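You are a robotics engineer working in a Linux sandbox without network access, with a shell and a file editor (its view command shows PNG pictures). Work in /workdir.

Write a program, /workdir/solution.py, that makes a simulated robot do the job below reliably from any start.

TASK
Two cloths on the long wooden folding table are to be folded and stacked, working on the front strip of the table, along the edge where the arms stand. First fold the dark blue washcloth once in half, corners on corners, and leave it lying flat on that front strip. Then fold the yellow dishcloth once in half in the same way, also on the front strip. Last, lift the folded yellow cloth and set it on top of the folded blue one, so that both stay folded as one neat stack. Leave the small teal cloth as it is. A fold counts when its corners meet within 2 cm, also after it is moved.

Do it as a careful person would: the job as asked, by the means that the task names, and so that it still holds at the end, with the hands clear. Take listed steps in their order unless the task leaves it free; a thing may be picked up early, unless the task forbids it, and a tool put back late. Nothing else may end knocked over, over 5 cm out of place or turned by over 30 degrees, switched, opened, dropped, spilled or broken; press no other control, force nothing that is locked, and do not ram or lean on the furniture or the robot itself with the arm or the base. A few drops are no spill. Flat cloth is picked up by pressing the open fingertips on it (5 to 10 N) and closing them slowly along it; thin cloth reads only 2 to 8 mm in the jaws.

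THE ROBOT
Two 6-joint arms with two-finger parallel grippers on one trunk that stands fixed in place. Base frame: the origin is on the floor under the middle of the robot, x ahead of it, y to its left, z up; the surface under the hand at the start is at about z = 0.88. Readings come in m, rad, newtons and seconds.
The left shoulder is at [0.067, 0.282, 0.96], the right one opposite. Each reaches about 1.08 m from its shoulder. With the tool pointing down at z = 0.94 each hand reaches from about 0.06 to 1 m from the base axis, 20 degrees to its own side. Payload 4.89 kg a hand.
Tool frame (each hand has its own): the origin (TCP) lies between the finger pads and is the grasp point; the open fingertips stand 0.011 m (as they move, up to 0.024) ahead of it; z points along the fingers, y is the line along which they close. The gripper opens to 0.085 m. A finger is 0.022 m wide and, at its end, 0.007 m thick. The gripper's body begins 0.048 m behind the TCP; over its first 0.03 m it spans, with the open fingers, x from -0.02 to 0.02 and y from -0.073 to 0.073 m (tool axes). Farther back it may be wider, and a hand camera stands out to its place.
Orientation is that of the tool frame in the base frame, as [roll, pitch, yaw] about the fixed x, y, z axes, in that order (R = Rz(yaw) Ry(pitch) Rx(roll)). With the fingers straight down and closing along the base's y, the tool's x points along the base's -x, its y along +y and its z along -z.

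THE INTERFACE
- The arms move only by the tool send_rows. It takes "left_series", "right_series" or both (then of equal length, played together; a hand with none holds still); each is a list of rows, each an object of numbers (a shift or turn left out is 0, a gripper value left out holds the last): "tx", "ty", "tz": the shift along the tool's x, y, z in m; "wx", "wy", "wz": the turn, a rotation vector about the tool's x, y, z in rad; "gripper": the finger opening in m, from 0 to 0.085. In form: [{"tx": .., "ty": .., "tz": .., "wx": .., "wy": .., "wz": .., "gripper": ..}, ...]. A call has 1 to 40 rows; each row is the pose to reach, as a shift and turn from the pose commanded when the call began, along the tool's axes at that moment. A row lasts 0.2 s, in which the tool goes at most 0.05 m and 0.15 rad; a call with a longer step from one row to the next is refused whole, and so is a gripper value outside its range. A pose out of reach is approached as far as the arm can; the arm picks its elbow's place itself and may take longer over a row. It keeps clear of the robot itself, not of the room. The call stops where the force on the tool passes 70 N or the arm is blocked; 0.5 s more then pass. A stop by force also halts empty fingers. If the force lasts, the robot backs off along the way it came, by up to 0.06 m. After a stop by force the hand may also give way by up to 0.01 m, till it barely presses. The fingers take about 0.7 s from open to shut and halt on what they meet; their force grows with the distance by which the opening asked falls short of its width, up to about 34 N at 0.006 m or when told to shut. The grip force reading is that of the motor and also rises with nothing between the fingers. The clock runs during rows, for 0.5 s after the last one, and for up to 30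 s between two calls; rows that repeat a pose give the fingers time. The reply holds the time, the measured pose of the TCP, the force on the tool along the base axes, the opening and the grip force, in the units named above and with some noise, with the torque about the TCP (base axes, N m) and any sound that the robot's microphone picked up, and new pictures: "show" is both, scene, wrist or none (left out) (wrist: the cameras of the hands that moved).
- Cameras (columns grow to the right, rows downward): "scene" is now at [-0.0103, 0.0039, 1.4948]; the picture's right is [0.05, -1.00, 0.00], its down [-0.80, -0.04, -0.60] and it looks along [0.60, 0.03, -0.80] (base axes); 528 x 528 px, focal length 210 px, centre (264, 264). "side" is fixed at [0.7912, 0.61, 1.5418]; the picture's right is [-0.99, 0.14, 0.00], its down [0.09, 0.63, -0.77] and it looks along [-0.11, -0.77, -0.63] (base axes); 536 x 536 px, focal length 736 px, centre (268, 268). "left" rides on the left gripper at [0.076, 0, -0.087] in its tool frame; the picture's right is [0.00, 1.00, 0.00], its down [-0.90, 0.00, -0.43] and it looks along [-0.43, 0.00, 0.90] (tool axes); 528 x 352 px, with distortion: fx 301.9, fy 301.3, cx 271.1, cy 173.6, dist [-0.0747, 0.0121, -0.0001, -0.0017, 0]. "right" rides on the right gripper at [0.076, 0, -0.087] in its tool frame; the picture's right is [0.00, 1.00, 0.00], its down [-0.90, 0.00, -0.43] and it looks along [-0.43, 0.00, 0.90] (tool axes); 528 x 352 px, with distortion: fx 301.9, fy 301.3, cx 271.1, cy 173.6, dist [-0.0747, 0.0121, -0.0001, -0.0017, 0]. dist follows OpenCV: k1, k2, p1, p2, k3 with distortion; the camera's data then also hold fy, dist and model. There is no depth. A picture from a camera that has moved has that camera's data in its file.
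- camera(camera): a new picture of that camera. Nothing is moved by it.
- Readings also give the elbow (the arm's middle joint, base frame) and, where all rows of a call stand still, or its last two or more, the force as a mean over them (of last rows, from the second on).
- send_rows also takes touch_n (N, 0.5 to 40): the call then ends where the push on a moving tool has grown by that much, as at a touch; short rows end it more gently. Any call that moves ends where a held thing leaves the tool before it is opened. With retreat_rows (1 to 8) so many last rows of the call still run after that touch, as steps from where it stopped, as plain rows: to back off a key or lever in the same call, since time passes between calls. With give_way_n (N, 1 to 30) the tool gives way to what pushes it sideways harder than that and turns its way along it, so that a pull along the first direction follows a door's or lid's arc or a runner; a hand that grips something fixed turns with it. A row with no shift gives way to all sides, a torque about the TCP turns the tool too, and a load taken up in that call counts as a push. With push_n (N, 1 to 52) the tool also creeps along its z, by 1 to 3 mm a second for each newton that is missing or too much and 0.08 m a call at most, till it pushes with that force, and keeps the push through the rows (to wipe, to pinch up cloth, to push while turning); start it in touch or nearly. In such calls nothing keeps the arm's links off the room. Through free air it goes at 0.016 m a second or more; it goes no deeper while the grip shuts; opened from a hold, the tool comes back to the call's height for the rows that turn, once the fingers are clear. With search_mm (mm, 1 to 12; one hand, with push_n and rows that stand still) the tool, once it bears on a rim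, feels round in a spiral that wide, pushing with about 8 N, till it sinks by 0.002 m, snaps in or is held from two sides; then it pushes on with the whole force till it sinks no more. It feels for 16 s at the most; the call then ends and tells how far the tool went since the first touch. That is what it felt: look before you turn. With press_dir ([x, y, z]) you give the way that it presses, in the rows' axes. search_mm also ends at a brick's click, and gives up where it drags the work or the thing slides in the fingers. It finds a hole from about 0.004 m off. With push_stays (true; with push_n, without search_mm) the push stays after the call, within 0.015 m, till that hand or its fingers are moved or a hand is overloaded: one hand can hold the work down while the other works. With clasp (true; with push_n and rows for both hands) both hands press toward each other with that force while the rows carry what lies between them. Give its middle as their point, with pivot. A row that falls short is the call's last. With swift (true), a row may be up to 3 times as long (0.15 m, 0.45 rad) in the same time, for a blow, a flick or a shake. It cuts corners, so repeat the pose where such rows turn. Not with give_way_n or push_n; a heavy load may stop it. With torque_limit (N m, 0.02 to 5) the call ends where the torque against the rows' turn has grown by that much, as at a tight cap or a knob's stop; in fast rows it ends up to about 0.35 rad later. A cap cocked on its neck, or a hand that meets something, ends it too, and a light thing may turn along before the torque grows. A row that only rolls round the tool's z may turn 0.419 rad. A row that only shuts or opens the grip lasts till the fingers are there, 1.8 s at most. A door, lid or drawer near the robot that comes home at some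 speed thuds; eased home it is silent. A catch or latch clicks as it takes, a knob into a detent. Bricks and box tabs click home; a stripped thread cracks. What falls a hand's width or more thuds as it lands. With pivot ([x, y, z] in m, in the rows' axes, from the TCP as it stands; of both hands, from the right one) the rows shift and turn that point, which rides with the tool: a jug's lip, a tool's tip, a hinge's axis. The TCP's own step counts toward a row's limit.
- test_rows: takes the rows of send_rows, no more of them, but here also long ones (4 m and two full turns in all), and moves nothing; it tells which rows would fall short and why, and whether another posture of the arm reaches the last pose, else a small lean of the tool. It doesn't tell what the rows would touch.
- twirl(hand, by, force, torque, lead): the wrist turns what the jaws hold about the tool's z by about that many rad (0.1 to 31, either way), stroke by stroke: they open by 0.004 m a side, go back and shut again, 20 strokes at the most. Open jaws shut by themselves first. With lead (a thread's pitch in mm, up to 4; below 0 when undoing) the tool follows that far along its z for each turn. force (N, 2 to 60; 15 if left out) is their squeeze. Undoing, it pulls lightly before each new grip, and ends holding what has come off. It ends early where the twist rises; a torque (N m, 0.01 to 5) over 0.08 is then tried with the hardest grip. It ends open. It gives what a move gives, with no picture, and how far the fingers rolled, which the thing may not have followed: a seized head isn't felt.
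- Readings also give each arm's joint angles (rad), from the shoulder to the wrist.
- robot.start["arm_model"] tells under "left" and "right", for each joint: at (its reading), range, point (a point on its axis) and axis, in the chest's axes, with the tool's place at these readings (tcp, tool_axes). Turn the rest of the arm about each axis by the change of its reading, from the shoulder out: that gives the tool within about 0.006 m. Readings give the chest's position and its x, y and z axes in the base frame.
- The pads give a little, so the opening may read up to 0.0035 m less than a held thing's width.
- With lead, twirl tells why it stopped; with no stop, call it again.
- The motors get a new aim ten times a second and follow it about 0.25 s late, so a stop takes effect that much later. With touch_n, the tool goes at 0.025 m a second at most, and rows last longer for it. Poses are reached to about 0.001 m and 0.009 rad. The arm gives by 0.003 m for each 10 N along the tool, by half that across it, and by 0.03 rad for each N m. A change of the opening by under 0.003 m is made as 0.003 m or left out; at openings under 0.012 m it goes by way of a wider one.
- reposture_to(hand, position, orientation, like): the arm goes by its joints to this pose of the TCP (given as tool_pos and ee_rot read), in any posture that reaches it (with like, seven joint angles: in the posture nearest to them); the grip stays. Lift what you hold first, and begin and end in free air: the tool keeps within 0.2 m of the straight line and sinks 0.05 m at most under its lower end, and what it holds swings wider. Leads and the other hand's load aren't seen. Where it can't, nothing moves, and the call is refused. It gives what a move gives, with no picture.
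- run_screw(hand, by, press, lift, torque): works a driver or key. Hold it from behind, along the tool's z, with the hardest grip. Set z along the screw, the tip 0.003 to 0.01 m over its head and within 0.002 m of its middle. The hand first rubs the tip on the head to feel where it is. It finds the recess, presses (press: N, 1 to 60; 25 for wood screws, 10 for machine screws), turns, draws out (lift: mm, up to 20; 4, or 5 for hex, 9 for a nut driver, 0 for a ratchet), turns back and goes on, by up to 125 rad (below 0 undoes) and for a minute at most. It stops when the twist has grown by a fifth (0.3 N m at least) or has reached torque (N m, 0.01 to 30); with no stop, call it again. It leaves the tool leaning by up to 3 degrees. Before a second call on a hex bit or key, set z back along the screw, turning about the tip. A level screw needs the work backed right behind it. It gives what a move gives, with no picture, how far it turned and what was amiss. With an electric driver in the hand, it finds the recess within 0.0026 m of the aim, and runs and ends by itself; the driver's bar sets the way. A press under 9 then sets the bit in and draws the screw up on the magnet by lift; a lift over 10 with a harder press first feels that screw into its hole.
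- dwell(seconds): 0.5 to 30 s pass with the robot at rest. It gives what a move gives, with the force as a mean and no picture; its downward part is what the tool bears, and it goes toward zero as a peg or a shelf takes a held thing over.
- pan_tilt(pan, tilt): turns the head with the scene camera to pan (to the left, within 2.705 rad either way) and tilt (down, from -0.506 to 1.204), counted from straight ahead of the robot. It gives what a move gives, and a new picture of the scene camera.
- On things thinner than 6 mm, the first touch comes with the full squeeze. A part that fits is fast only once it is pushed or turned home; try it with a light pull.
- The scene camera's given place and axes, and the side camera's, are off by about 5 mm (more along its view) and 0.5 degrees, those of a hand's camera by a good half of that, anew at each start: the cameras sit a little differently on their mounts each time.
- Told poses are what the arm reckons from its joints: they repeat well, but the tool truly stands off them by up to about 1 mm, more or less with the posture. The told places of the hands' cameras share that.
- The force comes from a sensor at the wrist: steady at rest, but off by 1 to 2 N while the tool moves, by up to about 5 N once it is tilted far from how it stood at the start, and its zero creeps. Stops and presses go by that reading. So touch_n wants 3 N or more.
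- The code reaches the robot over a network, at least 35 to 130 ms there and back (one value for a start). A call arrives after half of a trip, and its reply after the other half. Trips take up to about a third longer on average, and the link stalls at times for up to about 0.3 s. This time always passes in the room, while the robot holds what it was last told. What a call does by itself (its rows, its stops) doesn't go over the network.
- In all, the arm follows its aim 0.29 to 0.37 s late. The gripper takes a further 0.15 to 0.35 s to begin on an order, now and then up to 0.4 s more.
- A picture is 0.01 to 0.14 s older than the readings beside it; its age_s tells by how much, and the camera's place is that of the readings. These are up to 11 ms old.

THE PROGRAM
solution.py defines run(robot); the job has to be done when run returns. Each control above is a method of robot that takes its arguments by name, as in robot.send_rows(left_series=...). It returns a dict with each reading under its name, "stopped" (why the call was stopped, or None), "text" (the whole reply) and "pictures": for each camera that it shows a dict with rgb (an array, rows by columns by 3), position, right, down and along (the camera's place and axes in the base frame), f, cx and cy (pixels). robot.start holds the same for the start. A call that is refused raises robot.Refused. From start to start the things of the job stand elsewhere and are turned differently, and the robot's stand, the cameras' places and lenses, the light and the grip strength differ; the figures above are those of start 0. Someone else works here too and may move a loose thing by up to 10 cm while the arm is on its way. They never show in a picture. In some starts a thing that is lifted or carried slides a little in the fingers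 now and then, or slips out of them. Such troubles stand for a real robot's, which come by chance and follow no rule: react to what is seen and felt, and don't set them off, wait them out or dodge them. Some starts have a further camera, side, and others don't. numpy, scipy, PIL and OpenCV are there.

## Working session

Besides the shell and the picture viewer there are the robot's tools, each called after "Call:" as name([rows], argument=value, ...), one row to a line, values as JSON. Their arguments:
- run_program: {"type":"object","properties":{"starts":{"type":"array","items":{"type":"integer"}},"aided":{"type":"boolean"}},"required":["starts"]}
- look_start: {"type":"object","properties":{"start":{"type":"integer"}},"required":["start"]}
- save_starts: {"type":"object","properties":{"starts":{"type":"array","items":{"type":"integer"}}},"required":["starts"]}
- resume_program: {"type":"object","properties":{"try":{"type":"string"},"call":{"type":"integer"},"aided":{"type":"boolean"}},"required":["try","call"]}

Start 0 reads:
clock: 0.0
left_tool_pos: [0.6321, 0.3157, 1.1281]
left_ee_rot: [-3.14, 0.0, -3.142]
left_wrist_force: [0.0, 0.0, 0.0]
left_wrist_torque: [0.0, 0.0, 0.0]
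left_finger_gap: 0.0851
left_finger_force: 0.3
left_joint angles: [-0.052, 0.175, 0.0, 1.417, 1.593, 1.569, -0.052]
left_elbow: [0.134, 0.4169, 1.3793]
right_tool_pos: [0.5874, -0.2362, 1.0955]
right_ee_rot: [-3.141, -0.002, -3.142]
right_wrist_force: [0.0, 0.0, 0.0]
right_wrist_torque: [0.0, 0.0, 0.0]
right_finger_gap: 0.0851
right_finger_force: 0.1
right_joint angles: [0.094, 0.126, 0.0, 1.559, 1.682, 1.571, 0.094]
right_elbow: [0.1121, -0.408, 1.3821]
chest position: [0.0, 0.0001, 0.9599]
chest axes: [[1.0, 0.0, 0.0], [0.0, 1.0, 0.0], [0.0, 0.0, 1.0]]
head pan, tilt: [0.052, 0.932]
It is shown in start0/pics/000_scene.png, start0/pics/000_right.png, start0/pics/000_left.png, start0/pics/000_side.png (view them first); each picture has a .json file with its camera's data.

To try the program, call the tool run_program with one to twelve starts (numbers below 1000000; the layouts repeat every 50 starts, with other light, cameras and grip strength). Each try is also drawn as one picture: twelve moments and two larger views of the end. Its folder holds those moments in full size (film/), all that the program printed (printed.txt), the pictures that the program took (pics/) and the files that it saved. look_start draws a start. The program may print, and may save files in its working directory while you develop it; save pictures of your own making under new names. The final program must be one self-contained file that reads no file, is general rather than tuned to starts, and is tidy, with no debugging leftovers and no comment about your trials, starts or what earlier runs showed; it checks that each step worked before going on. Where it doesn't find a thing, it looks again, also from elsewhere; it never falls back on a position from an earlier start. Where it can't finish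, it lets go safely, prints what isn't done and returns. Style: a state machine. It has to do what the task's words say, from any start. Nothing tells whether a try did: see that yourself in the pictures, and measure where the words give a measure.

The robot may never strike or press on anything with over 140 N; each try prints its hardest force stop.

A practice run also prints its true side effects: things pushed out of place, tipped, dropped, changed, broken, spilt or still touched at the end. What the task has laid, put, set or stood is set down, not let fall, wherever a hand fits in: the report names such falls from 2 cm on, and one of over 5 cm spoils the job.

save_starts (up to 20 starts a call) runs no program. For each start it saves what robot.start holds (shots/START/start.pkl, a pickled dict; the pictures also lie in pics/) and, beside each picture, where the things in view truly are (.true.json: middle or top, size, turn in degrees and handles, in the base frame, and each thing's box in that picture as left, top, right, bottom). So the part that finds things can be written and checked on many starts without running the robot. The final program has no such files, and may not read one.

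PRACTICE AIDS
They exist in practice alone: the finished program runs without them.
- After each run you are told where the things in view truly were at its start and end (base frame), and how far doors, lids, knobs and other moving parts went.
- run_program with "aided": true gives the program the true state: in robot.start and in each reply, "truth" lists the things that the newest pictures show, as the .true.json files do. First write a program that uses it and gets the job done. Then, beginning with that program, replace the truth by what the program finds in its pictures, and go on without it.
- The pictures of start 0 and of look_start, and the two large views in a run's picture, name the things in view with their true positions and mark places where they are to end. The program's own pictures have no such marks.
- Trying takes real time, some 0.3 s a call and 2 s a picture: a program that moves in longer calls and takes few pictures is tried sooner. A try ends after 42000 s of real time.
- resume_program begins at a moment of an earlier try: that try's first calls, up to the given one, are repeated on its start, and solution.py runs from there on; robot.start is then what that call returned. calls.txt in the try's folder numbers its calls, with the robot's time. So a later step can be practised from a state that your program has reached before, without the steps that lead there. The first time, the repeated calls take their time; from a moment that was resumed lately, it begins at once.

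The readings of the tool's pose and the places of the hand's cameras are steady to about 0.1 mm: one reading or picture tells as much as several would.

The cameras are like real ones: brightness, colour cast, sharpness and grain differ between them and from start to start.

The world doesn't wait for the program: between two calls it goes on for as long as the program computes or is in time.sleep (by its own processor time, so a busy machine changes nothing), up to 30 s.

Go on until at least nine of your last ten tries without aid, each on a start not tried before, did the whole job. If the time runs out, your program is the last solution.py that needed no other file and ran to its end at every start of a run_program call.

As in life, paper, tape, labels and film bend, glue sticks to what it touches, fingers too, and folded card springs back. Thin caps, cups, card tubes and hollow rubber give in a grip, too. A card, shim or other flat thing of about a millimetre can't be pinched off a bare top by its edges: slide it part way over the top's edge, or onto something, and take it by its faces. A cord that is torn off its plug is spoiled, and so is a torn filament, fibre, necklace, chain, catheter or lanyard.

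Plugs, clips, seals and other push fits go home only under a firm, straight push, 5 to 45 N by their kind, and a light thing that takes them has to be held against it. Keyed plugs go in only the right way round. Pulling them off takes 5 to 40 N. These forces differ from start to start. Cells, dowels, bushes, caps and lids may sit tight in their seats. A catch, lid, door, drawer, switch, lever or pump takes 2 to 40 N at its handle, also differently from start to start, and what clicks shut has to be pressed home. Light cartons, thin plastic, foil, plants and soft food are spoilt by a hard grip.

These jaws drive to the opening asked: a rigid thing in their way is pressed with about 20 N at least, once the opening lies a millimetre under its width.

```bash
cd /workdir; ls -laR . | head -50; cat start0/pics/*.json; nproc; free -g; python3 -V
```

```text
.:
total 16
drwxr-xr-x  4 agent agent 4096 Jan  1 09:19 .
drwxr-xr-x 22 root  root  4096 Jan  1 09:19 ..
drwxr-xr-x  2 agent agent 4096 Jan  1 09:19 pics
drwxr-xr-x  3 agent agent 4096 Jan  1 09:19 start0

./pics:
total 8
drwxr-xr-x 2 agent agent 4096 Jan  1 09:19 .
drwxr-xr-x 4 agent agent 4096 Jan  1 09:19 ..

./start0:
total 12
drwxr-xr-x 3 agent agent 4096 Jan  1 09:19 .
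drwxr-xr-x 4 agent agent 4096 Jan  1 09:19 ..
drwxr-xr-x 2 agent agent 4096 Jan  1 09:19 pics

./start0/pics:
total 1328
drwxr-xr-x 2 agent agent   4096 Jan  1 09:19 .
drwxr-xr-x 3 agent agent   4096 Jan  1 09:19 ..
-rw-r--r-- 1 agent agent    277 Jan  1  1970 000_left.json
-rw-r--r-- 1 agent agent 223445 Jan  1  1970 000_left.png
-rw-r--r-- 1 agent agent    274 Jan  1  1970 000_right.json
-rw-r--r-- 1 agent agent 248231 Jan  1  1970 000_right.png
-rw-r--r-- 1 agent agent    199 Jan  1  1970 000_scene.json
-rw-r--r-- 1 agent agent 438324 Jan  1  1970 000_scene.png
-rw-r--r-- 1 agent agent    195 Jan  1  1970 000_side.json
-rw-r--r-- 1 agent agent 415669 Jan  1  1970 000_side.png
{"position": [0.5556, 0.3151, 1.2144], "right": [-0.0007, 1.0, -0.0006], "down": [0.9028, 0.0009, 0.4299], "along": [0.4299, -0.0002, -0.9028], "f": 301.9, "cx": 271.1, "cy": 173.6, "fy": 301.3, "dist": [-0.0747, 0.0121, -0.0001, -0.0017, 0], "model": "radial", "age_s": 0.032}{"position": [0.5122, -0.2351, 1.1824], "right": [0.0005, 1.0, 0.0002], "down": [0.9037, -0.0005, 0.4283], "along": [0.4283, -0.0, -0.9037], "f": 301.9, "cx": 271.1, "cy": 173.6, "fy": 301.3, "dist": [-0.0747, 0.0121, -0.0001, -0.0017, 0], "model": "radial", "age_s": 0.034}{"position": [-0.0103, 0.0039, 1.4948], "right": [0.0517, -0.9987, 0.0], "down": [-0.8017, -0.0415, -0.5963], "along": [0.5955, 0.0308, -0.8028], "f": 210.1, "cx": 264.0, "cy": 264.0, "age_s": 0.036}{"position": [0.7912, 0.61, 1.5418], "right": [-0.9904, 0.1385, 0.0], "down": [0.0879, 0.6283, -0.773], "along": [-0.1071, -0.7655, -0.6344], "f": 736.3, "cx": 268.0, "cy": 268.0, "age_s": 0.024}2
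               total        used        free      shared  buff/cache   available
Mem:               3           0           3           0           0           3
Swap:              0           0           0
Python 3.13.15
```

View /workdir/start0/pics/000_scene.png

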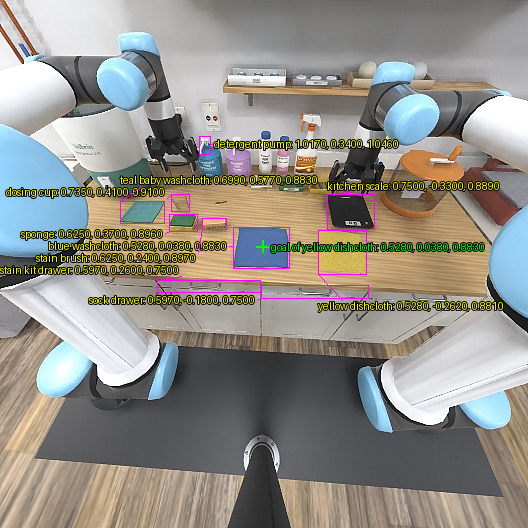

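View /workdir/start0/pics/000_right.png

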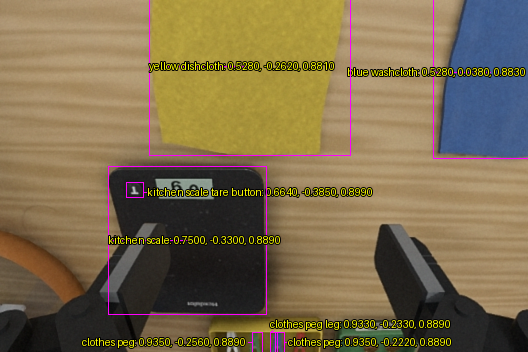

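View /workdir/start0/pics/000_left.png

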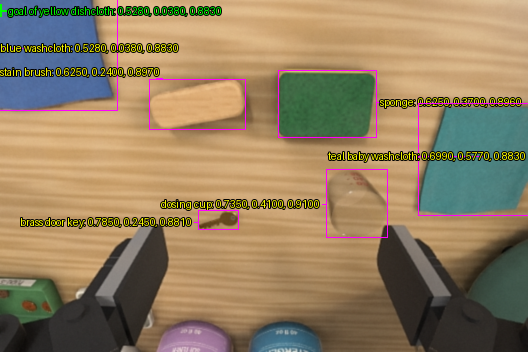

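View /workdir/start0/pics/000_side.png

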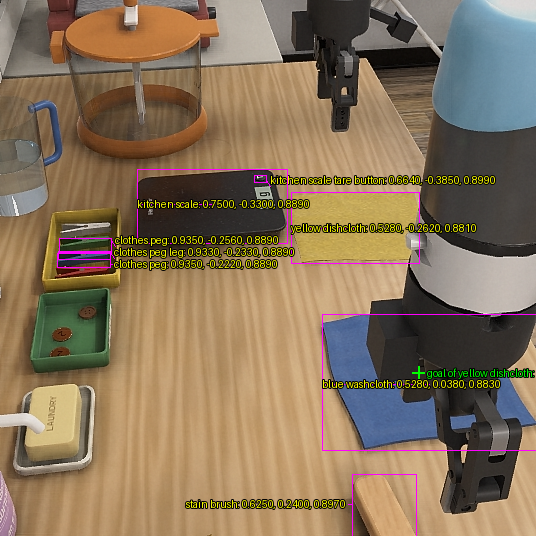

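Call:
save_starts(starts=[0,1,2,3,4,5,6,7,8,9,10,11,12,13,14,15,16,17,18,19])

```text
shots/0: start.pkl, pics/000_scene.true.json, pics/000_right.true.json, pics/000_left.true.json, pics/000_side.true.json
shots/1: start.pkl, pics/000_scene.true.json, pics/000_right.true.json, pics/000_left.true.json, pics/000_side.true.json
shots/2: start.pkl, pics/000_scene.true.json, pics/000_right.true.json, pics/000_left.true.json, pics/000_side.true.json
shots/3: start.pkl, pics/000_scene.true.json, pics/000_right.true.json, pics/000_left.true.json, pics/000_side.true.json
shots/4: start.pkl, pics/000_scene.true.json, pics/000_right.true.json, pics/000_left.true.json, pics/000_side.true.json
shots/5: start.pkl, pics/000_scene.true.json, pics/000_right.true.json, pics/000_left.true.json, pics/000_side.true.json
shots/6: start.pkl, pics/000_scene.true.json, pics/000_right.true.json, pics/000_left.true.json, pics/000_side.true.json
shots/7: start.pkl, pics/000_scene.true.json, pics/000_right.true.json, pics/000_left.true.json, pics/000_side.true.json
shots/8: start.pkl, pics/000_scene.true.json, pics/000_right.true.json, pics/000_left.true.json, pics/000_side.true.json
shots/9: start.pkl, pics/000_scene.true.json, pics/000_right.true.json, pics/000_left.true.json, pics/000_side.true.json
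shots/10: start.pkl, pics/000_scene.true.json, pics/000_right.true.json, pics/000_left.true.json, pics/000_side.true.json
shots/11: start.pkl, pics/000_scene.true.json, pics/000_right.true.json, pics/000_left.true.json, pics/000_side.true.json
shots/12: start.pkl, pics/000_scene.true.json, pics/000_right.true.json, pics/000_left.true.json, pics/000_side.true.json
shots/13: start.pkl, pics/000_scene.true.json, pics/000_right.true.json, pics/000_left.true.json, pics/000_side.true.json
shots/14: start.pkl, pics/000_scene.true.json, pics/000_right.true.json, pics/000_left.true.json, pics/000_side.true.json
shots/15: start.pkl, pics/000_scene.true.json, pics/000_right.true.json, pics/000_left.true.json, pics/000_side.true.json
shots/16: start.pkl, pics/000_scene.true.json, pics/000_right.true.json, pics/000_left.true.json, pics/000_side.true.json
shots/17: start.pkl, pics/000_scene.true.json, pics/000_right.true.json, pics/000_left.true.json, pics/000_side.true.json
shots/18: start.pkl, pics/000_scene.true.json, pics/000_right.true.json, pics/000_left.true.json, pics/000_side.true.json
shots/19: start.pkl, pics/000_scene.true.json, pics/000_right.true.json, pics/000_left.true.json, pics/000_side.true.json
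```

```bash
cd /workdir; ls shots/1 shots/1/pics; cat shots/0/pics/000_scene.true.json; python3 -c "
import pickle
s=pickle.load(open('shots/1/start.pkl','rb'))
for k,v in s.items():
    if k=='pictures':
        for c,p in v.items(): print(c,{a:(b if a!='rgb' else b.shape) for a,b in p.items()})
    else: print(k,repr(v))
"; pip list 2>/dev/null
```

```text
shots/1:
pics
start.pkl

shots/1/pics:
000_left.json
000_left.png
000_left.true.json
000_right.json
000_right.png
000_right.true.json
000_scene.json
000_scene.png
000_scene.true.json
000_side.json
000_side.png
000_side.true.json
{"time_s": 0.0, "things": [{"name": "blue washcloth", "centre": [0.528, 0.038, 0.883], "corners": [[0.62, 0.142, 0.884], [0.421, 0.135, 0.883], [0.429, -0.063, 0.883], [0.628, -0.055, 0.884]], "top_z": 0.885, "own_corners": [[0.421, 0.135, 0.883], [0.429, -0.063, 0.883], [0.628, -0.055, 0.884], [0.62, 0.142, 0.884]], "lies_open": 1.0, "box": [233, 227, 289, 268]}, {"name": "folding table front", "top": [0.495, 0.04, 0.88], "size": [1.6, 0.22], "yaw": -90.0}, {"name": "yellow dishcloth", "centre": [0.528, -0.262, 0.881], "corners": [[0.434, -0.168, 0.881], [0.421, -0.336, 0.881], [0.617, -0.352, 0.883], [0.631, -0.185, 0.881]], "top_z": 0.883, "own_corners": [[0.434, -0.168, 0.881], [0.421, -0.336, 0.881], [0.617, -0.352, 0.883], [0.631, -0.185, 0.881]], "lies_open": 1.0, "box": [318, 230, 366, 274]}, {"name": "sponge", "centre": [0.625, 0.37, 0.896], "corners": [[0.655, 0.415, 0.883], [0.595, 0.415, 0.883], [0.595, 0.325, 0.909], [0.655, 0.325, 0.883]], "top_z": 0.912, "box": [169, 214, 197, 231]}, {"name": "stain brush", "centre": [0.625, 0.24, 0.897], "size": [0.095, 0.036, 0.034], "yaw": -80.0, "tilt": 0, "foot_top_z": [0.88, 0.914], "box": [202, 218, 226, 229]}, {"name": "kitchen scale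 tare button", "centre": [0.664, -0.385, 0.899], "handles": [[0.664, -0.385, 0.901]], "moves": "slides", "axis": [0.0, 0.0, -1.0], "now": -0.0, "shut_open": [0.0, 0.002]}, {"name": "dosing cup", "centre": [0.735, 0.41, 0.91], "size": [0.062, 0.06, 0.06], "yaw": -90.0, "tilt": 0, "foot_top_z": [0.88, 0.94], "box": [171, 194, 189, 211]}, {"name": "kitchen scale", "centre": [0.75, -0.33, 0.889], "size": [0.17, 0.22, 0.018], "yaw": -90.0, "tilt": 0, "foot_top_z": [0.88, 0.898], "box": [327, 194, 374, 229]}, {"name": "brass door key", "centre": [0.785, 0.245, 0.881], "size": [0.055, 0.024, 0.003], "yaw": -70.0, "tilt": 0, "foot_top_z": [0.88, 0.883]}, {"name": "sock drawer", "centre": [0.597, -0.18, 0.75], "handles": [[0.397, -0.18, 0.767]], "moves": "slides", "axis": [-1.0, 0.0, 0.0], "now": -0.0, "shut_open": [0.0, 0.336], "box": [261, 285, 368, 298]}, {"name": "teal baby washcloth", "centre": [0.699, 0.577, 0.883], "corners": [[0.765, 0.646, 0.883], [0.627, 0.649, 0.884], [0.629, 0.511, 0.883], [0.766, 0.508, 0.885]], "top_z": 0.885, "own_corners": [[0.627, 0.649, 0.884], [0.629, 0.511, 0.883], [0.766, 0.508, 0.885], [0.765, 0.646, 0.883]], "lies_open": 1.0, "box": [120, 201, 164, 223]}, {"name": "stain kit drawer", "centre": [0.597, 0.26, 0.75], "handles": [[0.397, 0.26, 0.767]], "moves": "slides", "axis": [-1.0, 0.0, 0.0], "now": 0.0, "shut_open": [0.0, 0.336], "box": [157, 280, 260, 292]}, {"name": "detergent pump", "centre": [1.017, 0.34, 1.046], "handles": [[1.04, 0.34, 1.055]], "moves": "slides", "axis": [0.0, 0.0, -1.0], "now": -0.0, "shut_open": [0.0, 0.018], "box": [199, 136, 210, 154]}, {"name": "clothes peg leg", "centre": [0.933, -0.233, 0.889], "moves": "turns", "axis": [0.0, 0.0, 1.0], "pivot": [0.935, -0.228, 0.889], "now": -0.0, "shut_open": [0.0, 22.0]}, {"name":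 "clothes peg", "centre": [0.935, -0.222, 0.889], "size": [0.072, 0.011, 0.011], "yaw": 0.0, "tilt": 0, "foot_top_z": [0.884, 0.895]}, {"name": "clothes peg", "centre": [0.935, -0.256, 0.889], "size": [0.072, 0.011, 0.011], "yaw": 0.0, "tilt": 0, "foot_top_z": [0.884, 0.895]}]}stopped None
text 'clock: 0.0\nleft_tool_pos: [0.6283, 0.3877, 1.1506]\nleft_ee_rot: [-3.141, 0.0, 3.142]\nleft_wrist_force: [0.0, 0.0, 0.0]\nleft_wrist_torque: [0.0, 0.0, 0.0]\nleft_finger_gap: 0.0853\nleft_finger_force: 0.1\nleft_joint angles: [-0.182, 0.145, 0.0, 1.395, 1.539, 1.571, -0.182]\nleft_elbow: [0.1219, 0.424, 1.381]\nright_tool_pos: [0.5434, -0.1386, 1.12]\nright_ee_rot: [3.141, 0.0, -3.141]\nright_wrist_force: [0.0, 0.0, 0.0]\nright_wrist_torque: [0.0, 0.0, 0.0]\nright_finger_gap: 0.0853\nright_finger_force: 0.1\nright_joint angles: [0.284, 0.12, 0.0, 1.501, 1.623, 1.571, 0.286]\nright_elbow: [0.1069, -0.399, 1.3822]\nchest position: [0.0001, -0.0, 0.9601]\nchest axes: [[1.0, 0.0, 0.0], [0.0, 1.0, 0.0], [0.0, 0.0, 1.0]]\nhead pan, tilt: [-0.354, 0.703]'
clock 0.0
left_tool_pos [0.6283, 0.3877, 1.1506]
left_ee_rot [-3.141, 0.0, 3.142]
left_wrist_force [0.0, 0.0, 0.0]
left_wrist_torque [0.0, 0.0, 0.0]
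left_finger_gap 0.0853
left_finger_force 0.1
left_joint angles [-0.182, 0.145, 0.0, 1.395, 1.539, 1.571, -0.182]
left_elbow [0.1219, 0.424, 1.381]
right_tool_pos [0.5434, -0.1386, 1.12]
right_ee_rot [3.141, 0.0, -3.141]
right_wrist_force [0.0, 0.0, 0.0]
right_wrist_torque [0.0, 0.0, 0.0]
right_finger_gap 0.0853
right_finger_force 0.1
right_joint angles [0.284, 0.12, 0.0, 1.501, 1.623, 1.571, 0.286]
right_elbow [0.1069, -0.399, 1.3822]
chest position [0.0001, -0.0, 0.9601]
chest axes [[1.0, 0.0, 0.0], [0.0, 1.0, 0.0], [0.0, 0.0, 1.0]]
head pan, tilt [-0.354, 0.703]
scene {'position': array([-0.004 , -0.0303,  1.5135]), 'right': array([-0.3467, -0.938 ,  0.    ]), 'down': array([-0.6067,  0.2243, -0.7626]), 'along': array([ 0.7153, -0.2644, -0.6469]), 'f': 243.5, 'cx': 264.0, 'cy': 264.0, 'age_s': 0.046, 'rgb': (528, 528, 3)}
right {'position': array([ 0.4679, -0.14  ,  1.2067]), 'right': array([ 1.7e-03,  1.0e+00, -6.0e-04]), 'down': array([ 0.9026, -0.0013,  0.4305]), 'along': array([ 0.4305, -0.0012, -0.9026]), 'f': 301.9, 'cx': 271.1, 'cy': 173.6, 'fy': 301.3, 'dist': array([-0.0747,  0.0121, -0.0001, -0.0017,  0.    ]), 'model': 'radial', 'age_s': 0.027, 'rgb': (352, 528, 3)}
left {'position': array([0.5511, 0.388 , 1.2368]), 'right': array([ 0.001,  1.   , -0.001]), 'down': array([ 9.031e-01, -4.000e-04,  4.294e-01]), 'along': array([ 0.4294, -0.0013, -0.9031]), 'f': 301.9, 'cx': 271.1, 'cy': 173.6, 'fy': 301.3, 'dist': array([-0.0747,  0.0121, -0.0001, -0.0017,  0.    ]), 'model': 'radial', 'age_s': 0.049, 'rgb': (352, 528, 3)}
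side {'position': array([0.7918, 0.5676, 1.677 ]), 'right': array([-0.9837,  0.1799,  0.    ]), 'down': array([ 0.14  ,  0.7654, -0.6282]), 'along': array([-0.113 , -0.6179, -0.7781]), 'f': 684.6, 'cx': 268.0, 'cy': 268.0, 'age_s': 0.018, 'rgb': (536, 536, 3)}
arm_model {'left': {'at': [-0.18099, 0.14521, 0.0, 1.39469, 1.53938, 1.57062, -0.18082], 'range': [[-2.96706, 2.96706], [-1.65806, 1.95477], [0.0, 0.0], [0.03491, 2.86234], [-1.15192, 4.76475], [-2.96706, 2.96706], [-3.05433, 3.05433]], 'point': [[0.06, 0.42, 0.0], [0.0848, 0.2843, 0.0], [0.0848, 0.2843, 0.0], [0.1217, 0.4242, 0.4205], [0.5071, 0.4947, 0.4327], [0.53, 0.3697, 0.4327], [0.6283, 0.3877, 0.3326]], 'axis': [[0.0, 0.0, -1.0], [-0.1799, 0.9837, 0.0], [0.0, 0.0, 0.0], [-0.1799, 0.9837, 0.0], [0.1799, -0.9837, 0.0], [0.9837, 0.1799, -0.0004], [0.0004, 0.0002, 1.0]], 'slides': [False, False, False, False, False, False, False], 'tcp': [0.6283, 0.3877, 0.1906], 'tool_axes': [[-1.0, -0.0001, 0.0004], [-0.0001, 1.0, -0.0002], [-0.0004, -0.0002, -1.0]]}, 'right': {'at': [0.28519, 0.12078, 0.0, 1.50116, 1.62246, 1.57097, 0.28571], 'range': [[-2.96706, 2.96706], [-1.65806, 1.95477], [0.0, 0.0], [0.03491, 2.86234], [-1.15192, 4.76475], [-2.96706, 2.96706], [-3.05433, 3.05433]], 'point': [[0.06, -0.42, 0.0], [0.0212, -0.2876, 0.0], [0.0212, -0.2876, 0.0], [0.1072, -0.3989, 0.4219], [0.4828, -0.2887, 0.4019], [0.4471, -0.1669, 0.4019], [0.5431, -0.1387, 0.3019]], 'axis': [[0.0, 0.0, 1.0], [-0.2813, 0.9596, 0.0], [0.0, 0.0, 0.0], [-0.2813, 0.9596, 0.0], [0.2813, -0.9596, 0.0], [-0.9596, -0.2813, -0.0006], [0.0006, 0.0, -1.0]], 'slides': [False, False, False, False, False, False, False], 'tcp': [0.5432, -0.1387, 0.1599], 'tool_axes': [[-1.0, 0.0004, -0.0006], [0.0004, 1.0, 0.0], [0.0006, 0.0, -1.0]]}}
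```

```bash
cd /workdir; cat > summ.py <<'E'
import json,glob,pickle,numpy as np,sys
for s in sorted(int(p.split('/')[1]) for p in glob.glob('shots/*')):
    th={}
    for f in glob.glob(f'shots/{s}/pics/*.true.json'):
        for t in json.load(open(f))['things']: th.setdefault(t['name'],t)
    st=pickle.load(open(f'shots/{s}/start.pkl','rb'))
    out=f"{s:3d} "
    for n in ['blue washcloth','yellow dishcloth','teal baby washcloth']:
        t=th.get(n)
        if not t: out+=' none '; continue
        c=np.array(t['own_corners']); e=np.roll(c,-1,0)-c
        out+=f"{n[:4]} {t['centre'][0]:.3f},{t['centre'][1]:+.3f},{t['centre'][2]:.3f} {np.linalg.norm(e[0]):.3f}x{np.linalg.norm(e[1]):.3f} {np.degrees(np.arctan2(e[0,1],e[0,0])):+4.0f} | "
    t=th['folding table front']; out+=f"{t['top']} {t['yaw']} {'side' in st['pictures']}"
    print(out)
E
python3 summ.py
python3 - <<'E'
from PIL import Image
ims=[Image.open(f'/workdir/shots/{s}/pics/000_scene.png') for s in range(1,13)]
W=Image.new('RGB',(528*4,528*3))
for i,m in enumerate(ims): W.paste(m,(i%4*528,i//4*528))
W.save('/tmp/m.png')
E
```

```text
  0 blue 0.528,+0.038,0.883 0.198x0.199  -88 | yell 0.528,-0.262,0.881 0.169x0.197  -94 | teal 0.699,+0.577,0.883 0.138x0.137  -89 | [0.495, 0.04, 0.88] -90.0 True
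  1 blue 0.578,+0.088,0.883 0.198x0.199  -88 | yell 0.578,-0.212,0.881 0.169x0.197  -94 | teal 0.749,+0.627,0.883 0.138x0.137  -89 | [0.545, 0.09, 0.88] -90.0 True
  2 blue 0.628,+0.088,0.883 0.198x0.199  -88 | yell 0.628,-0.212,0.881 0.169x0.197  -94 |  none [0.595, 0.09, 0.88] -90.0 True
  3 blue 0.578,+0.038,0.883 0.198x0.199  -88 | yell 0.578,-0.262,0.881 0.169x0.197  -94 |  none [0.545, 0.04, 0.88] -90.0 True
  4 blue 0.628,+0.088,0.883 0.198x0.199  -88 | yell 0.628,-0.212,0.881 0.169x0.197  -94 |  none [0.595, 0.09, 0.88] -90.0 True
  5 blue 0.578,+0.038,0.883 0.198x0.199  -88 | yell 0.578,-0.262,0.881 0.169x0.197  -94 | teal 0.749,+0.577,0.883 0.138x0.137  -89 | [0.545, 0.04, 0.88] -90.0 True
  6 blue 0.578,+0.038,0.883 0.198x0.199  -88 | yell 0.578,-0.262,0.881 0.169x0.197  -94 |  none [0.545, 0.04, 0.88] -90.0 True
  7 blue 0.628,-0.012,0.883 0.198x0.199  -88 | yell 0.628,-0.312,0.881 0.169x0.197  -94 |  none [0.595, -0.01, 0.88] -90.0 True
  8 blue 0.578,+0.088,0.883 0.198x0.199  -88 | yell 0.578,-0.212,0.881 0.169x0.197  -94 | teal 0.749,+0.627,0.883 0.138x0.137  -89 | [0.545, 0.09, 0.88] -90.0 True
  9 blue 0.528,+0.038,0.883 0.198x0.199  -88 | yell 0.528,-0.262,0.881 0.169x0.197  -94 | teal 0.699,+0.577,0.883 0.138x0.137  -89 | [0.495, 0.04, 0.88] -90.0 True
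 10 blue 0.528,+0.038,0.883 0.198x0.199  -88 | yell 0.528,-0.262,0.881 0.169x0.197  -94 | teal 0.699,+0.577,0.883 0.138x0.137  -89 | [0.495, 0.04, 0.88] -90.0 True
 11 blue 0.528,+0.088,0.883 0.198x0.199  -88 | yell 0.528,-0.212,0.881 0.169x0.197  -94 |  none [0.495, 0.09, 0.88] -90.0 True
 12 blue 0.528,+0.038,0.883 0.198x0.199  -88 | yell 0.528,-0.262,0.881 0.169x0.197  -94 | teal 0.699,+0.577,0.883 0.138x0.137  -89 | [0.495, 0.04, 0.88] -90.0 True
 13 blue 0.528,+0.038,0.883 0.198x0.199  -88 | yell 0.528,-0.262,0.881 0.169x0.197  -94 | teal 0.699,+0.577,0.883 0.138x0.137  -89 | [0.495, 0.04, 0.88] -90.0 True
 14 blue 0.578,+0.038,0.883 0.198x0.199  -88 | yell 0.578,-0.262,0.881 0.169x0.197  -94 | teal 0.749,+0.577,0.883 0.138x0.137  -89 | [0.545, 0.04, 0.88] -90.0 True
 15 blue 0.628,+0.038,0.883 0.198x0.199  -88 | yell 0.628,-0.262,0.881 0.169x0.197  -94 |  none [0.595, 0.04, 0.88] -90.0 True
 16 blue 0.628,+0.038,0.883 0.198x0.199  -88 | yell 0.628,-0.262,0.881 0.169x0.197  -94 |  none [0.595, 0.04, 0.88] -90.0 True
 17 blue 0.528,+0.038,0.883 0.198x0.199  -88 | yell 0.528,-0.262,0.881 0.169x0.197  -94 |  none [0.495, 0.04, 0.88] -90.0 True
 18 blue 0.578,-0.012,0.883 0.198x0.199  -88 | yell 0.578,-0.312,0.881 0.169x0.197  -94 |  none [0.545, -0.01, 0.88] -90.0 True
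 19 blue 0.578,+0.038,0.883 0.198x0.199  -88 | yell 0.578,-0.262,0.881 0.169x0.197  -94 |  none [0.545, 0.04, 0.88] -90.0 True
```

View /tmp/m.png

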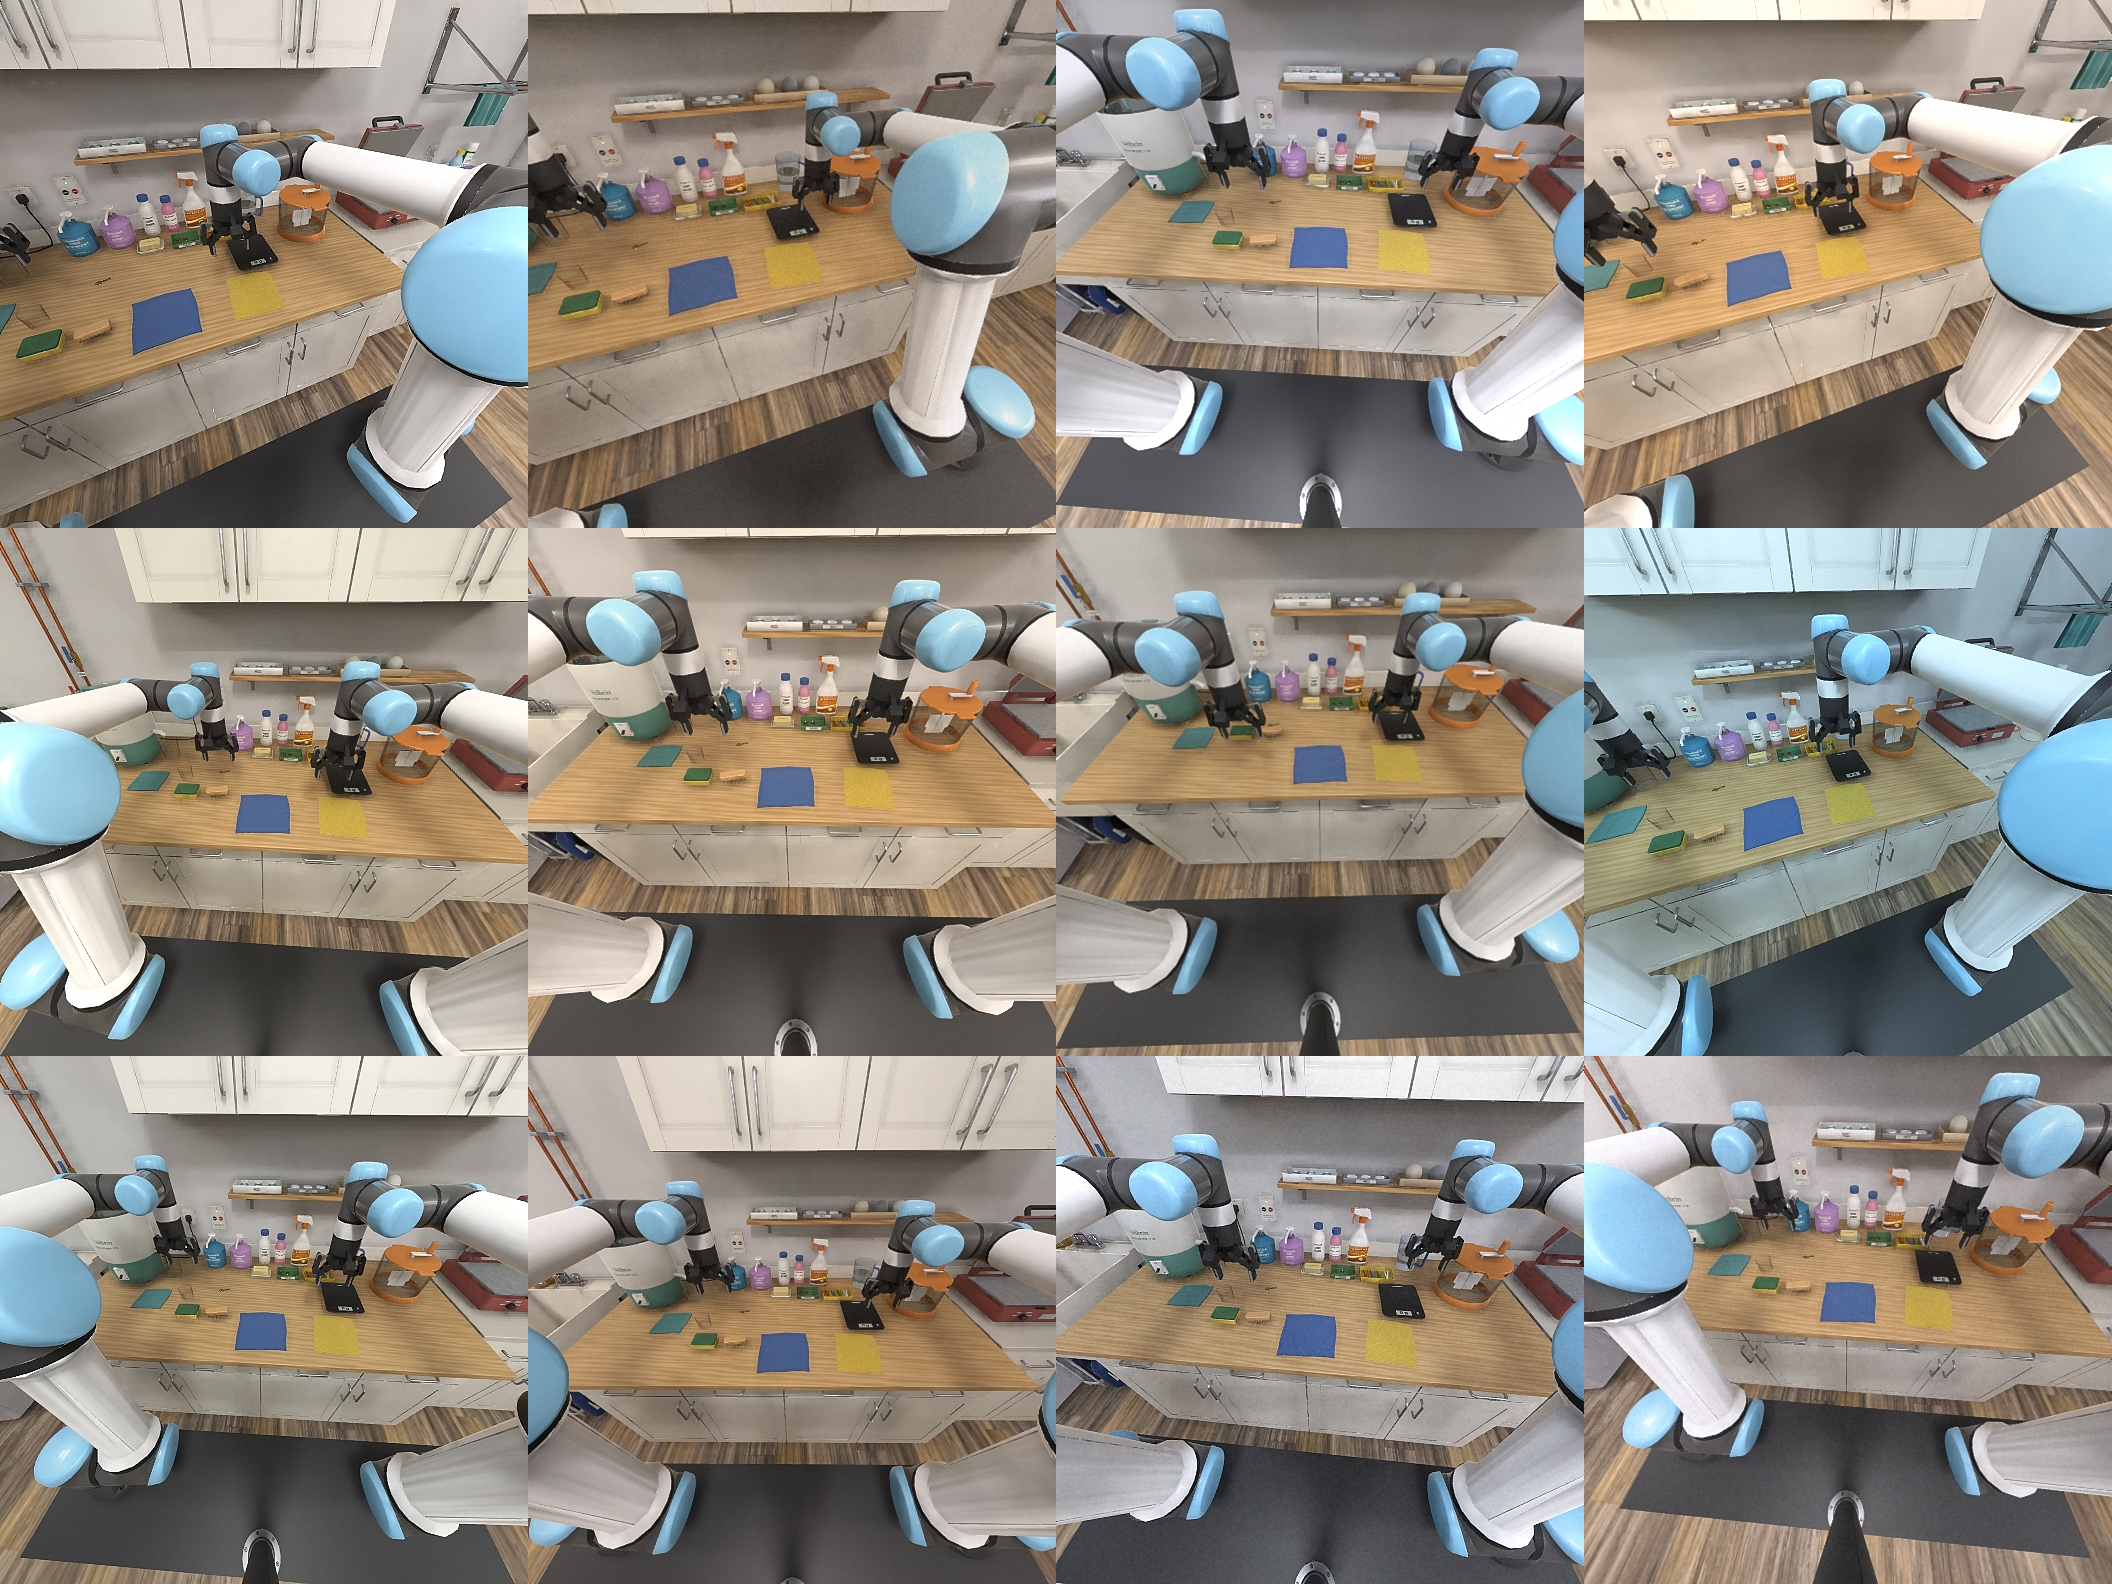

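```bash
mkdir -p /workdir/dev; cd /workdir/dev; cat > lib.py <<'E'
import numpy as np, cv2, json, pickle, time
from scipy.spatial.transform import Rotation as Rot
from PIL import Image
np.set_printoptions(precision=4, suppress=True, linewidth=160)
R0 = np.diag([-1., 1., -1.])
def rz(a): return Rot.from_euler('z', a).as_matrix()
def rv(v): return Rot.from_rotvec(v).as_matrix()
def tip(g): return 0.011 + np.sqrt(0.0575**2 - (g/2 - 0.0055)**2) - 0.044
def look_R(cam_dir, up=(0,0,1)):
    # tool orientation whose camera looks along cam_dir, camera above the tool
    a=np.array(cam_dir,float); a/=np.linalg.norm(a)
    d=np.array(up,float); d=d-a*(a@d); d/=np.linalg.norm(d); d=-d
    r=np.cross(d,a)
    C=np.stack([r,d,a],1); Ct=np.array([[0,1,0],[-.903,0,-.43],[-.43,0,.903]]).T
    return Rot.from_matrix(C@Ct.T).as_matrix()
class Bot:
    def __init__(s, robot):
        s.r = robot; s.last = robot.start; s.n=0
        s.g = {h: s.last[h+'_finger_gap'] for h in ('left','right')}
    def pose(s, h):
        return np.array(s.last[h+'_tool_pos']), Rot.from_euler('xyz', s.last[h+'_ee_rot']).as_matrix()
    def rows(s, paths, **kw):
        a = {}
        for h, path in paths.items():
            p0, Ra = s.pose(h); rows = []
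            for p, R, g in path:
                t = Ra.T @ (np.array(p) - p0); w = Rot.from_matrix(Ra.T @ R).as_rotvec()
                row = dict(zip(('tx','ty','tz','wx','wy','wz'), map(float, [*t, *w])))
                if g is not None: row['gripper'] = float(g)
                rows.append(row)
            a[h+'_series'] = rows
        return s.raw(**a, **kw)
    def raw(s, **kw):
        s.last = s.r.send_rows(**kw)
        if s.last['stopped']: print('   STOP', s.last['stopped'])
        return s.last
    def go(s, goals, step=0.04, turn=0.12, **kw):
        n = 1
        for h,(p,R,g) in goals.items():
            p0,Ra = s.pose(h)
            n = max(n, int(np.ceil(np.linalg.norm(np.array(p)-p0)/step)), int(np.ceil(Rot.from_matrix(Ra.T@R).magnitude()/turn)))
        paths = {}
        for h,(p,R,g) in goals.items():
            p0,Ra = s.pose(h); w = Rot.from_matrix(Ra.T@R).as_rotvec()
            paths[h] = [(p0+(np.array(p)-p0)*k/n, Ra@rv(w*k/n), g) for k in range(1,n+1)]
        for i in range(0,n,40):
            s.rows({h:v[i:i+40] for h,v in paths.items()}, **kw)
        return s.last
    def say(s, tag, hands=('left','right')):
        L=s.last
        print(f"[{L['clock']:.1f}] {tag}", ' | '.join(f"{h[0]} p={np.array(L[h+'_tool_pos'])} F={np.array(L[h+'_wrist_force'])} g={L[h+'_finger_gap']:.4f} gf={L[h+'_finger_force']}" for h in hands))
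    def shot(s, cam, tag=''):
        o = s.r.camera(camera=cam); s.n+=1
        pic=o['pictures'][cam]
        Image.fromarray(pic['rgb']).save(f'v{s.n:02d}_{cam}_{tag}.png')
        s.truth(o,tag)
        return o
    def truth(s,o,tag=''):
        T=o.get('truth') or []
        if isinstance(T,dict): T=T.get('things',[])
        out={}
        for t in T:
            if t['name'] in ('blue washcloth','yellow dishcloth'):
                out[t['name'][:4]]=t
        if tag:
            for k,t in out.items(): print('    ',tag,k,t['own_corners'],'top',t['top_z'],{a:b for a,b in t.items() if a not in('name','corners','own_corners','top_z','box')})
        return out
E
cat > e1.py <<'E'
def run(robot):
    b=Bot(robot); t0=time.time()
    T=b.truth(robot.start,'start')
    C=np.array(T['blue']['own_corners'])
    far=(C[2]+C[3])/2; near=(C[0]+C[1])/2
    u=near-far; u[2]=0; L=np.linalg.norm(u); u/=L
    yaw=np.arctan2(-u[1],-u[0])
    R=rz(yaw-np.pi/2)@R0
    # right hand watches from the side
    Rw=look_R([0,1,-0.45])
    b.go({'right':([0.53,-0.14,0.97],rz(np.pi/2)@R0,0.085)})
    g0=0.05
    p=far+u*0.012; p[2]=0.88+tip(g0)+0.02
    b.go({'left':(p+[0,0,0.08],R,g0),'right':([0.55,-0.14,0.96],Rw,0.085)})
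    b.go({'left':(p,R,g0)}); b.say('above'); b.shot('right','above')
    b.go({'left':(p-[0,0,0.03],R,g0)},step=0.004,touch_n=4); b.say('touch'); print(b.last['text'])
    b.raw(left_series=[{}]*4,push_n=7); b.say('press'); b.shot('right','press')
    b.raw(left_series=[{'gripper':float(g)} for g in np.linspace(g0,0.024,8)],push_n=7); b.say('half'); b.shot('right','half')
    b.raw(left_series=[{'gripper':float(g)} for g in np.linspace(0.02,0.0,6)]+[{}]*3,push_n=7); b.say('shut'); b.shot('right','shut'); b.shot('left','shut')
    p,_=b.pose('left')
    mid=p+u*(L/2-0.015)
    def arc(a0,a1,n): return [(mid-u*(L/2-0.015)*np.cos(a)+np.array([0,0,0.075*np.sin(a)+0.015*a/np.pi]),R,None) for a in np.linspace(a0,a1,n+1)[1:]]
    for k in range(4):
        b.rows({'left':arc(k*np.pi/4,(k+1)*np.pi/4,5)}); b.say('arc'); b.shot('right',f'arc{k}')
    b.raw(left_series=[{'gripper':float(g)} for g in np.linspace(0.015,0.04,4)]); b.say('open'); b.shot('right','open')
    p,_=b.pose('left')
    b.go({'left':(p+[0,0,0.15],R,None)}); b.shot('right','end'); b.shot('left','end')
    print('real',time.time()-t0)
E
cat lib.py e1.py > ../solution.py
```

```text
(no output)
```

Call:
run_program(starts=[0], aided=true)

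```text
start 0: the program ran to its end; ended at 33 s after 25 calls; force stops 0; side effects: none; picture: runs/002_start0/film.png
truly, at the start (base frame, m): blue washcloth middle [0.528, 0.038, 0.883], its own corners [[0.421, 0.135, 0.883], [0.429, -0.063, 0.883], [0.628, -0.055, 0.884], [0.62, 0.142, 0.884]], 100% lying open; folding table front top [0.495, 0.04, 0.88], turned -90.0 degrees; yellow dishcloth middle [0.528, -0.262, 0.881], its own corners [[0.434, -0.168, 0.881], [0.421, -0.336, 0.881], [0.617, -0.352, 0.883], [0.631, -0.185, 0.881]], 100% lying open; sponge middle [0.625, 0.37, 0.896]; stain brush middle [0.625, 0.24, 0.897], turned -80.0 degrees; kitchen scale tare button middle [0.664, -0.385, 0.899], slid to -0.0 (shut 0.0, open 0.002); dosing cup middle [0.735, 0.41, 0.91], turned -90.0 degrees; kitchen scale middle [0.75, -0.33, 0.889], turned -90.0 degrees; brass door key middle [0.785, 0.245, 0.881], turned -70.0 degrees; sock drawer middle [0.597, -0.18, 0.75], slid to -0.0 (shut 0.0, open 0.336); teal baby washcloth middle [0.699, 0.577, 0.883], its own corners [[0.627, 0.649, 0.884], [0.629, 0.511, 0.883], [0.766, 0.508, 0.885], [0.765, 0.646, 0.883]], 100% lying open; stain kit drawer middle [0.597, 0.26, 0.75], slid to 0.0 (shut 0.0, open 0.336); detergent pump middle [1.017, 0.34, 1.046], slid to -0.0 (shut 0.0, open 0.018); clothes peg leg middle [0.933, -0.233, 0.889], turned to -0.0 degrees (shut 0.0, open 22.0); clothes peg middle [0.935, -0.222, 0.889], turned 0.0 degrees; clothes peg middle [0.935, -0.256, 0.889], turned 0.0 degrees
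truly, at the end (base frame, m): blue washcloth middle [0.475, 0.038, 0.89], its own corners [[0.445, 0.137, 0.883], [0.452, -0.061, 0.883], [0.493, -0.041, 0.896], [0.469, 0.125, 0.894]], 43% lying open; folding table front top [0.495, 0.04, 0.88], turned -90.0 degrees; yellow dishcloth middle [0.528, -0.262, 0.881], its own corners [[0.434, -0.168, 0.881], [0.421, -0.336, 0.881], [0.617, -0.352, 0.883], [0.631, -0.185, 0.881]], 100% lying open; sock drawer middle [0.597, -0.18, 0.75], slid to -0.0 (shut 0.0, open 0.336); kitchen scale tare button middle [0.664, -0.385, 0.899], slid to -0.0 (shut 0.0, open 0.002); kitchen scale middle [0.75, -0.33, 0.889], turned -90.0 degrees; stain brush middle [0.625, 0.24, 0.897], turned -80.0 degrees; coat button middle [0.925, -0.115, 0.886], turned -81.0 degrees; clothes peg middle [0.935, -0.188, 0.889], turned 0.0 degrees; clothes peg leg middle [0.933, -0.199, 0.889], turned to -0.0 degrees (shut 0.0, open 22.0); clothes peg middle [0.935, -0.222, 0.889], turned 0.0 degrees; clothes peg leg middle [0.933, -0.233, 0.889], turned to -0.0 degrees (shut 0.0, open 22.0); pocket finds dish middle [0.94, -0.08, 0.892], turned -90.0 degrees; peg tray middle [0.935, -0.245, 0.892], turned -90.0 degrees; clothes peg middle [0.935, -0.256, 0.889], turned 0.0 degrees; sponge middle [0.625, 0.37, 0.896]
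truly, parts that move: kitchen scale tare button slides from 0 (shut) to 2 (open) mm: -0 at the start, -0 to -0 on the way, -0 at the end; sock drawer slides from 0 (shut) to 336 (open) mm: -0 at the start, -0 to -0 on the way, -0 at the end; stain kit drawer slides from 0 (shut) to 336 (open) mm: 0 at the start, 0 to 0 on the way, 0 at the end; detergent pump slides from 0 (shut) to 18 (open) mm: -0 at the start, -0 to -0 on the way, -0 at the end; clothes peg leg turns from 0 (shut) to 22 (open) degrees: -0 at the start, -0 to -0 on the way, -0 at the end; softener pump slides from 0 (shut) to 18 (open) mm: -0 at the start, -0 to -0 on the way, -0 at the end; clothes peg leg turns from 0 (shut) to 22 (open) degrees: -0 at the start, -0 to -0 on the way, -0 at the end; clothes peg leg turns from 0 (shut) to 22 (open) degrees: -0 at the start, -0 to -0 on the way, -0 at the end
ue [[0.445, 0.137, 0.883], [0.452, -0.061, 0.883], [0.581, 0.014, 0.924], [0.555, 0.103, 0.928]] top 0.983 {'centre': [0.517, 0.04, 0.913], 'lies_open': 0.55}
     arc1 yell [[0.434, -0.168, 0.881], [0.421, -0.336, 0.881], [0.617, -0.352, 0.883], [0.631, -0.185, 0.881]] top 0.883 {'centre': [0.528, -0.262, 0.881], 'lies_open': 1.0}
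[26.9] arc l p=[0.4677 0.0368 0.9715] F=[ 0.6 -0.7  0. ] g=0.0048 gf=20.8 | r p=[ 0.5413 -0.1392  0.9655] F=[2.4 0.3 0.5] g=0.0851 gf=0.1
     arc2 blue [[0.445, 0.137, 0.883], [0.452, -0.061, 0.883], [0.503, -0.042, 0.923], [0.502, 0.103, 0.917]] top 0.966 {'centre': [0.484, 0.037, 0.906], 'lies_open': 0.38}
     arc2 yell [[0.434, -0.168, 0.881], [0.421, -0.336, 0.881], [0.617, -0.352, 0.883], [0.631, -0.185, 0.881]] top 0.883 {'centre': [0.528, -0.262, 0.881], 'lies_open': 1.0}
[28.8] arc l p=[0.4428 0.0366 0.9216] F=[ 0.1 -0.3 -0.1] g=0.0048 gf=21.2 | r p=[ 0.5414 -0.1392  0.9654] F=[2.5 0.1 0.3] g=0.0851 gf=0.0
     arc3 blue [[0.445, 0.137, 0.883], [0.452, -0.061, 0.883], [0.492, -0.038, 0.896], [0.472, 0.121, 0.894]] top 0.916 {'centre': [0.475, 0.038, 0.89], 'lies_open': 0.43}
     arc3 yell [[0.434, -0.168, 0.881], [0.421, -0.336, 0.881], [0.617, -0.352, 0.883], [0.631, -0.185, 0.881]] top 0.883 {'centre': [0.528, -0.262, 0.881], 'lies_open': 1.0}
[31.3] open l p=[0.4428 0.0366 0.9217] F=[ 0.  -0.5  0.3] g=0.0400 gf=0.1 | r p=[ 0.5414 -0.1392  0.9655] F=[2.7 0.2 0.7] g=0.0851 gf=0.1
     open blue [[0.445, 0.137, 0.883], [0.452, -0.061, 0.883], [0.493, -0.041, 0.896], [0.469, 0.125, 0.894]] top 0.915 {'centre': [0.475, 0.038, 0.89], 'lies_open': 0.43}
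     open yell [[0.434, -0.168, 0.881], [0.421, -0.336, 0.881], [0.617, -0.352, 0.883], [0.631, -0.185, 0.881]] top 0.883 {'centre': [0.528, -0.262, 0.881], 'lies_open': 1.0}
     end blue [[0.445, 0.137, 0.883], [0.452, -0.061, 0.883], [0.493, -0.041, 0.896], [0.469, 0.125, 0.894]] top 0.915 {'centre': [0.475, 0.038, 0.89], 'lies_open': 0.43}
     end yell [[0.434, -0.168, 0.881], [0.421, -0.336, 0.881], [0.617, -0.352, 0.883], [0.631, -0.185, 0.881]] top 0.883 {'centre': [0.528, -0.262, 0.881], 'lies_open': 1.0}
     end blue [[0.445, 0.137, 0.883], [0.452, -0.061, 0.883], [0.493, -0.041, 0.896], [0.469, 0.125, 0.894]] top 0.915 {'centre': [0.475, 0.038, 0.89], 'lies_open': 0.43}
     end yell [[0.434, -0.168, 0.881], [0.421, -0.336, 0.881], [0.617, -0.352, 0.883], [0.631, -0.185, 0.881]] top 0.883 {'centre': [0.528, -0.262, 0.881], 'lies_open': 1.0}
real 115.9384765625
```

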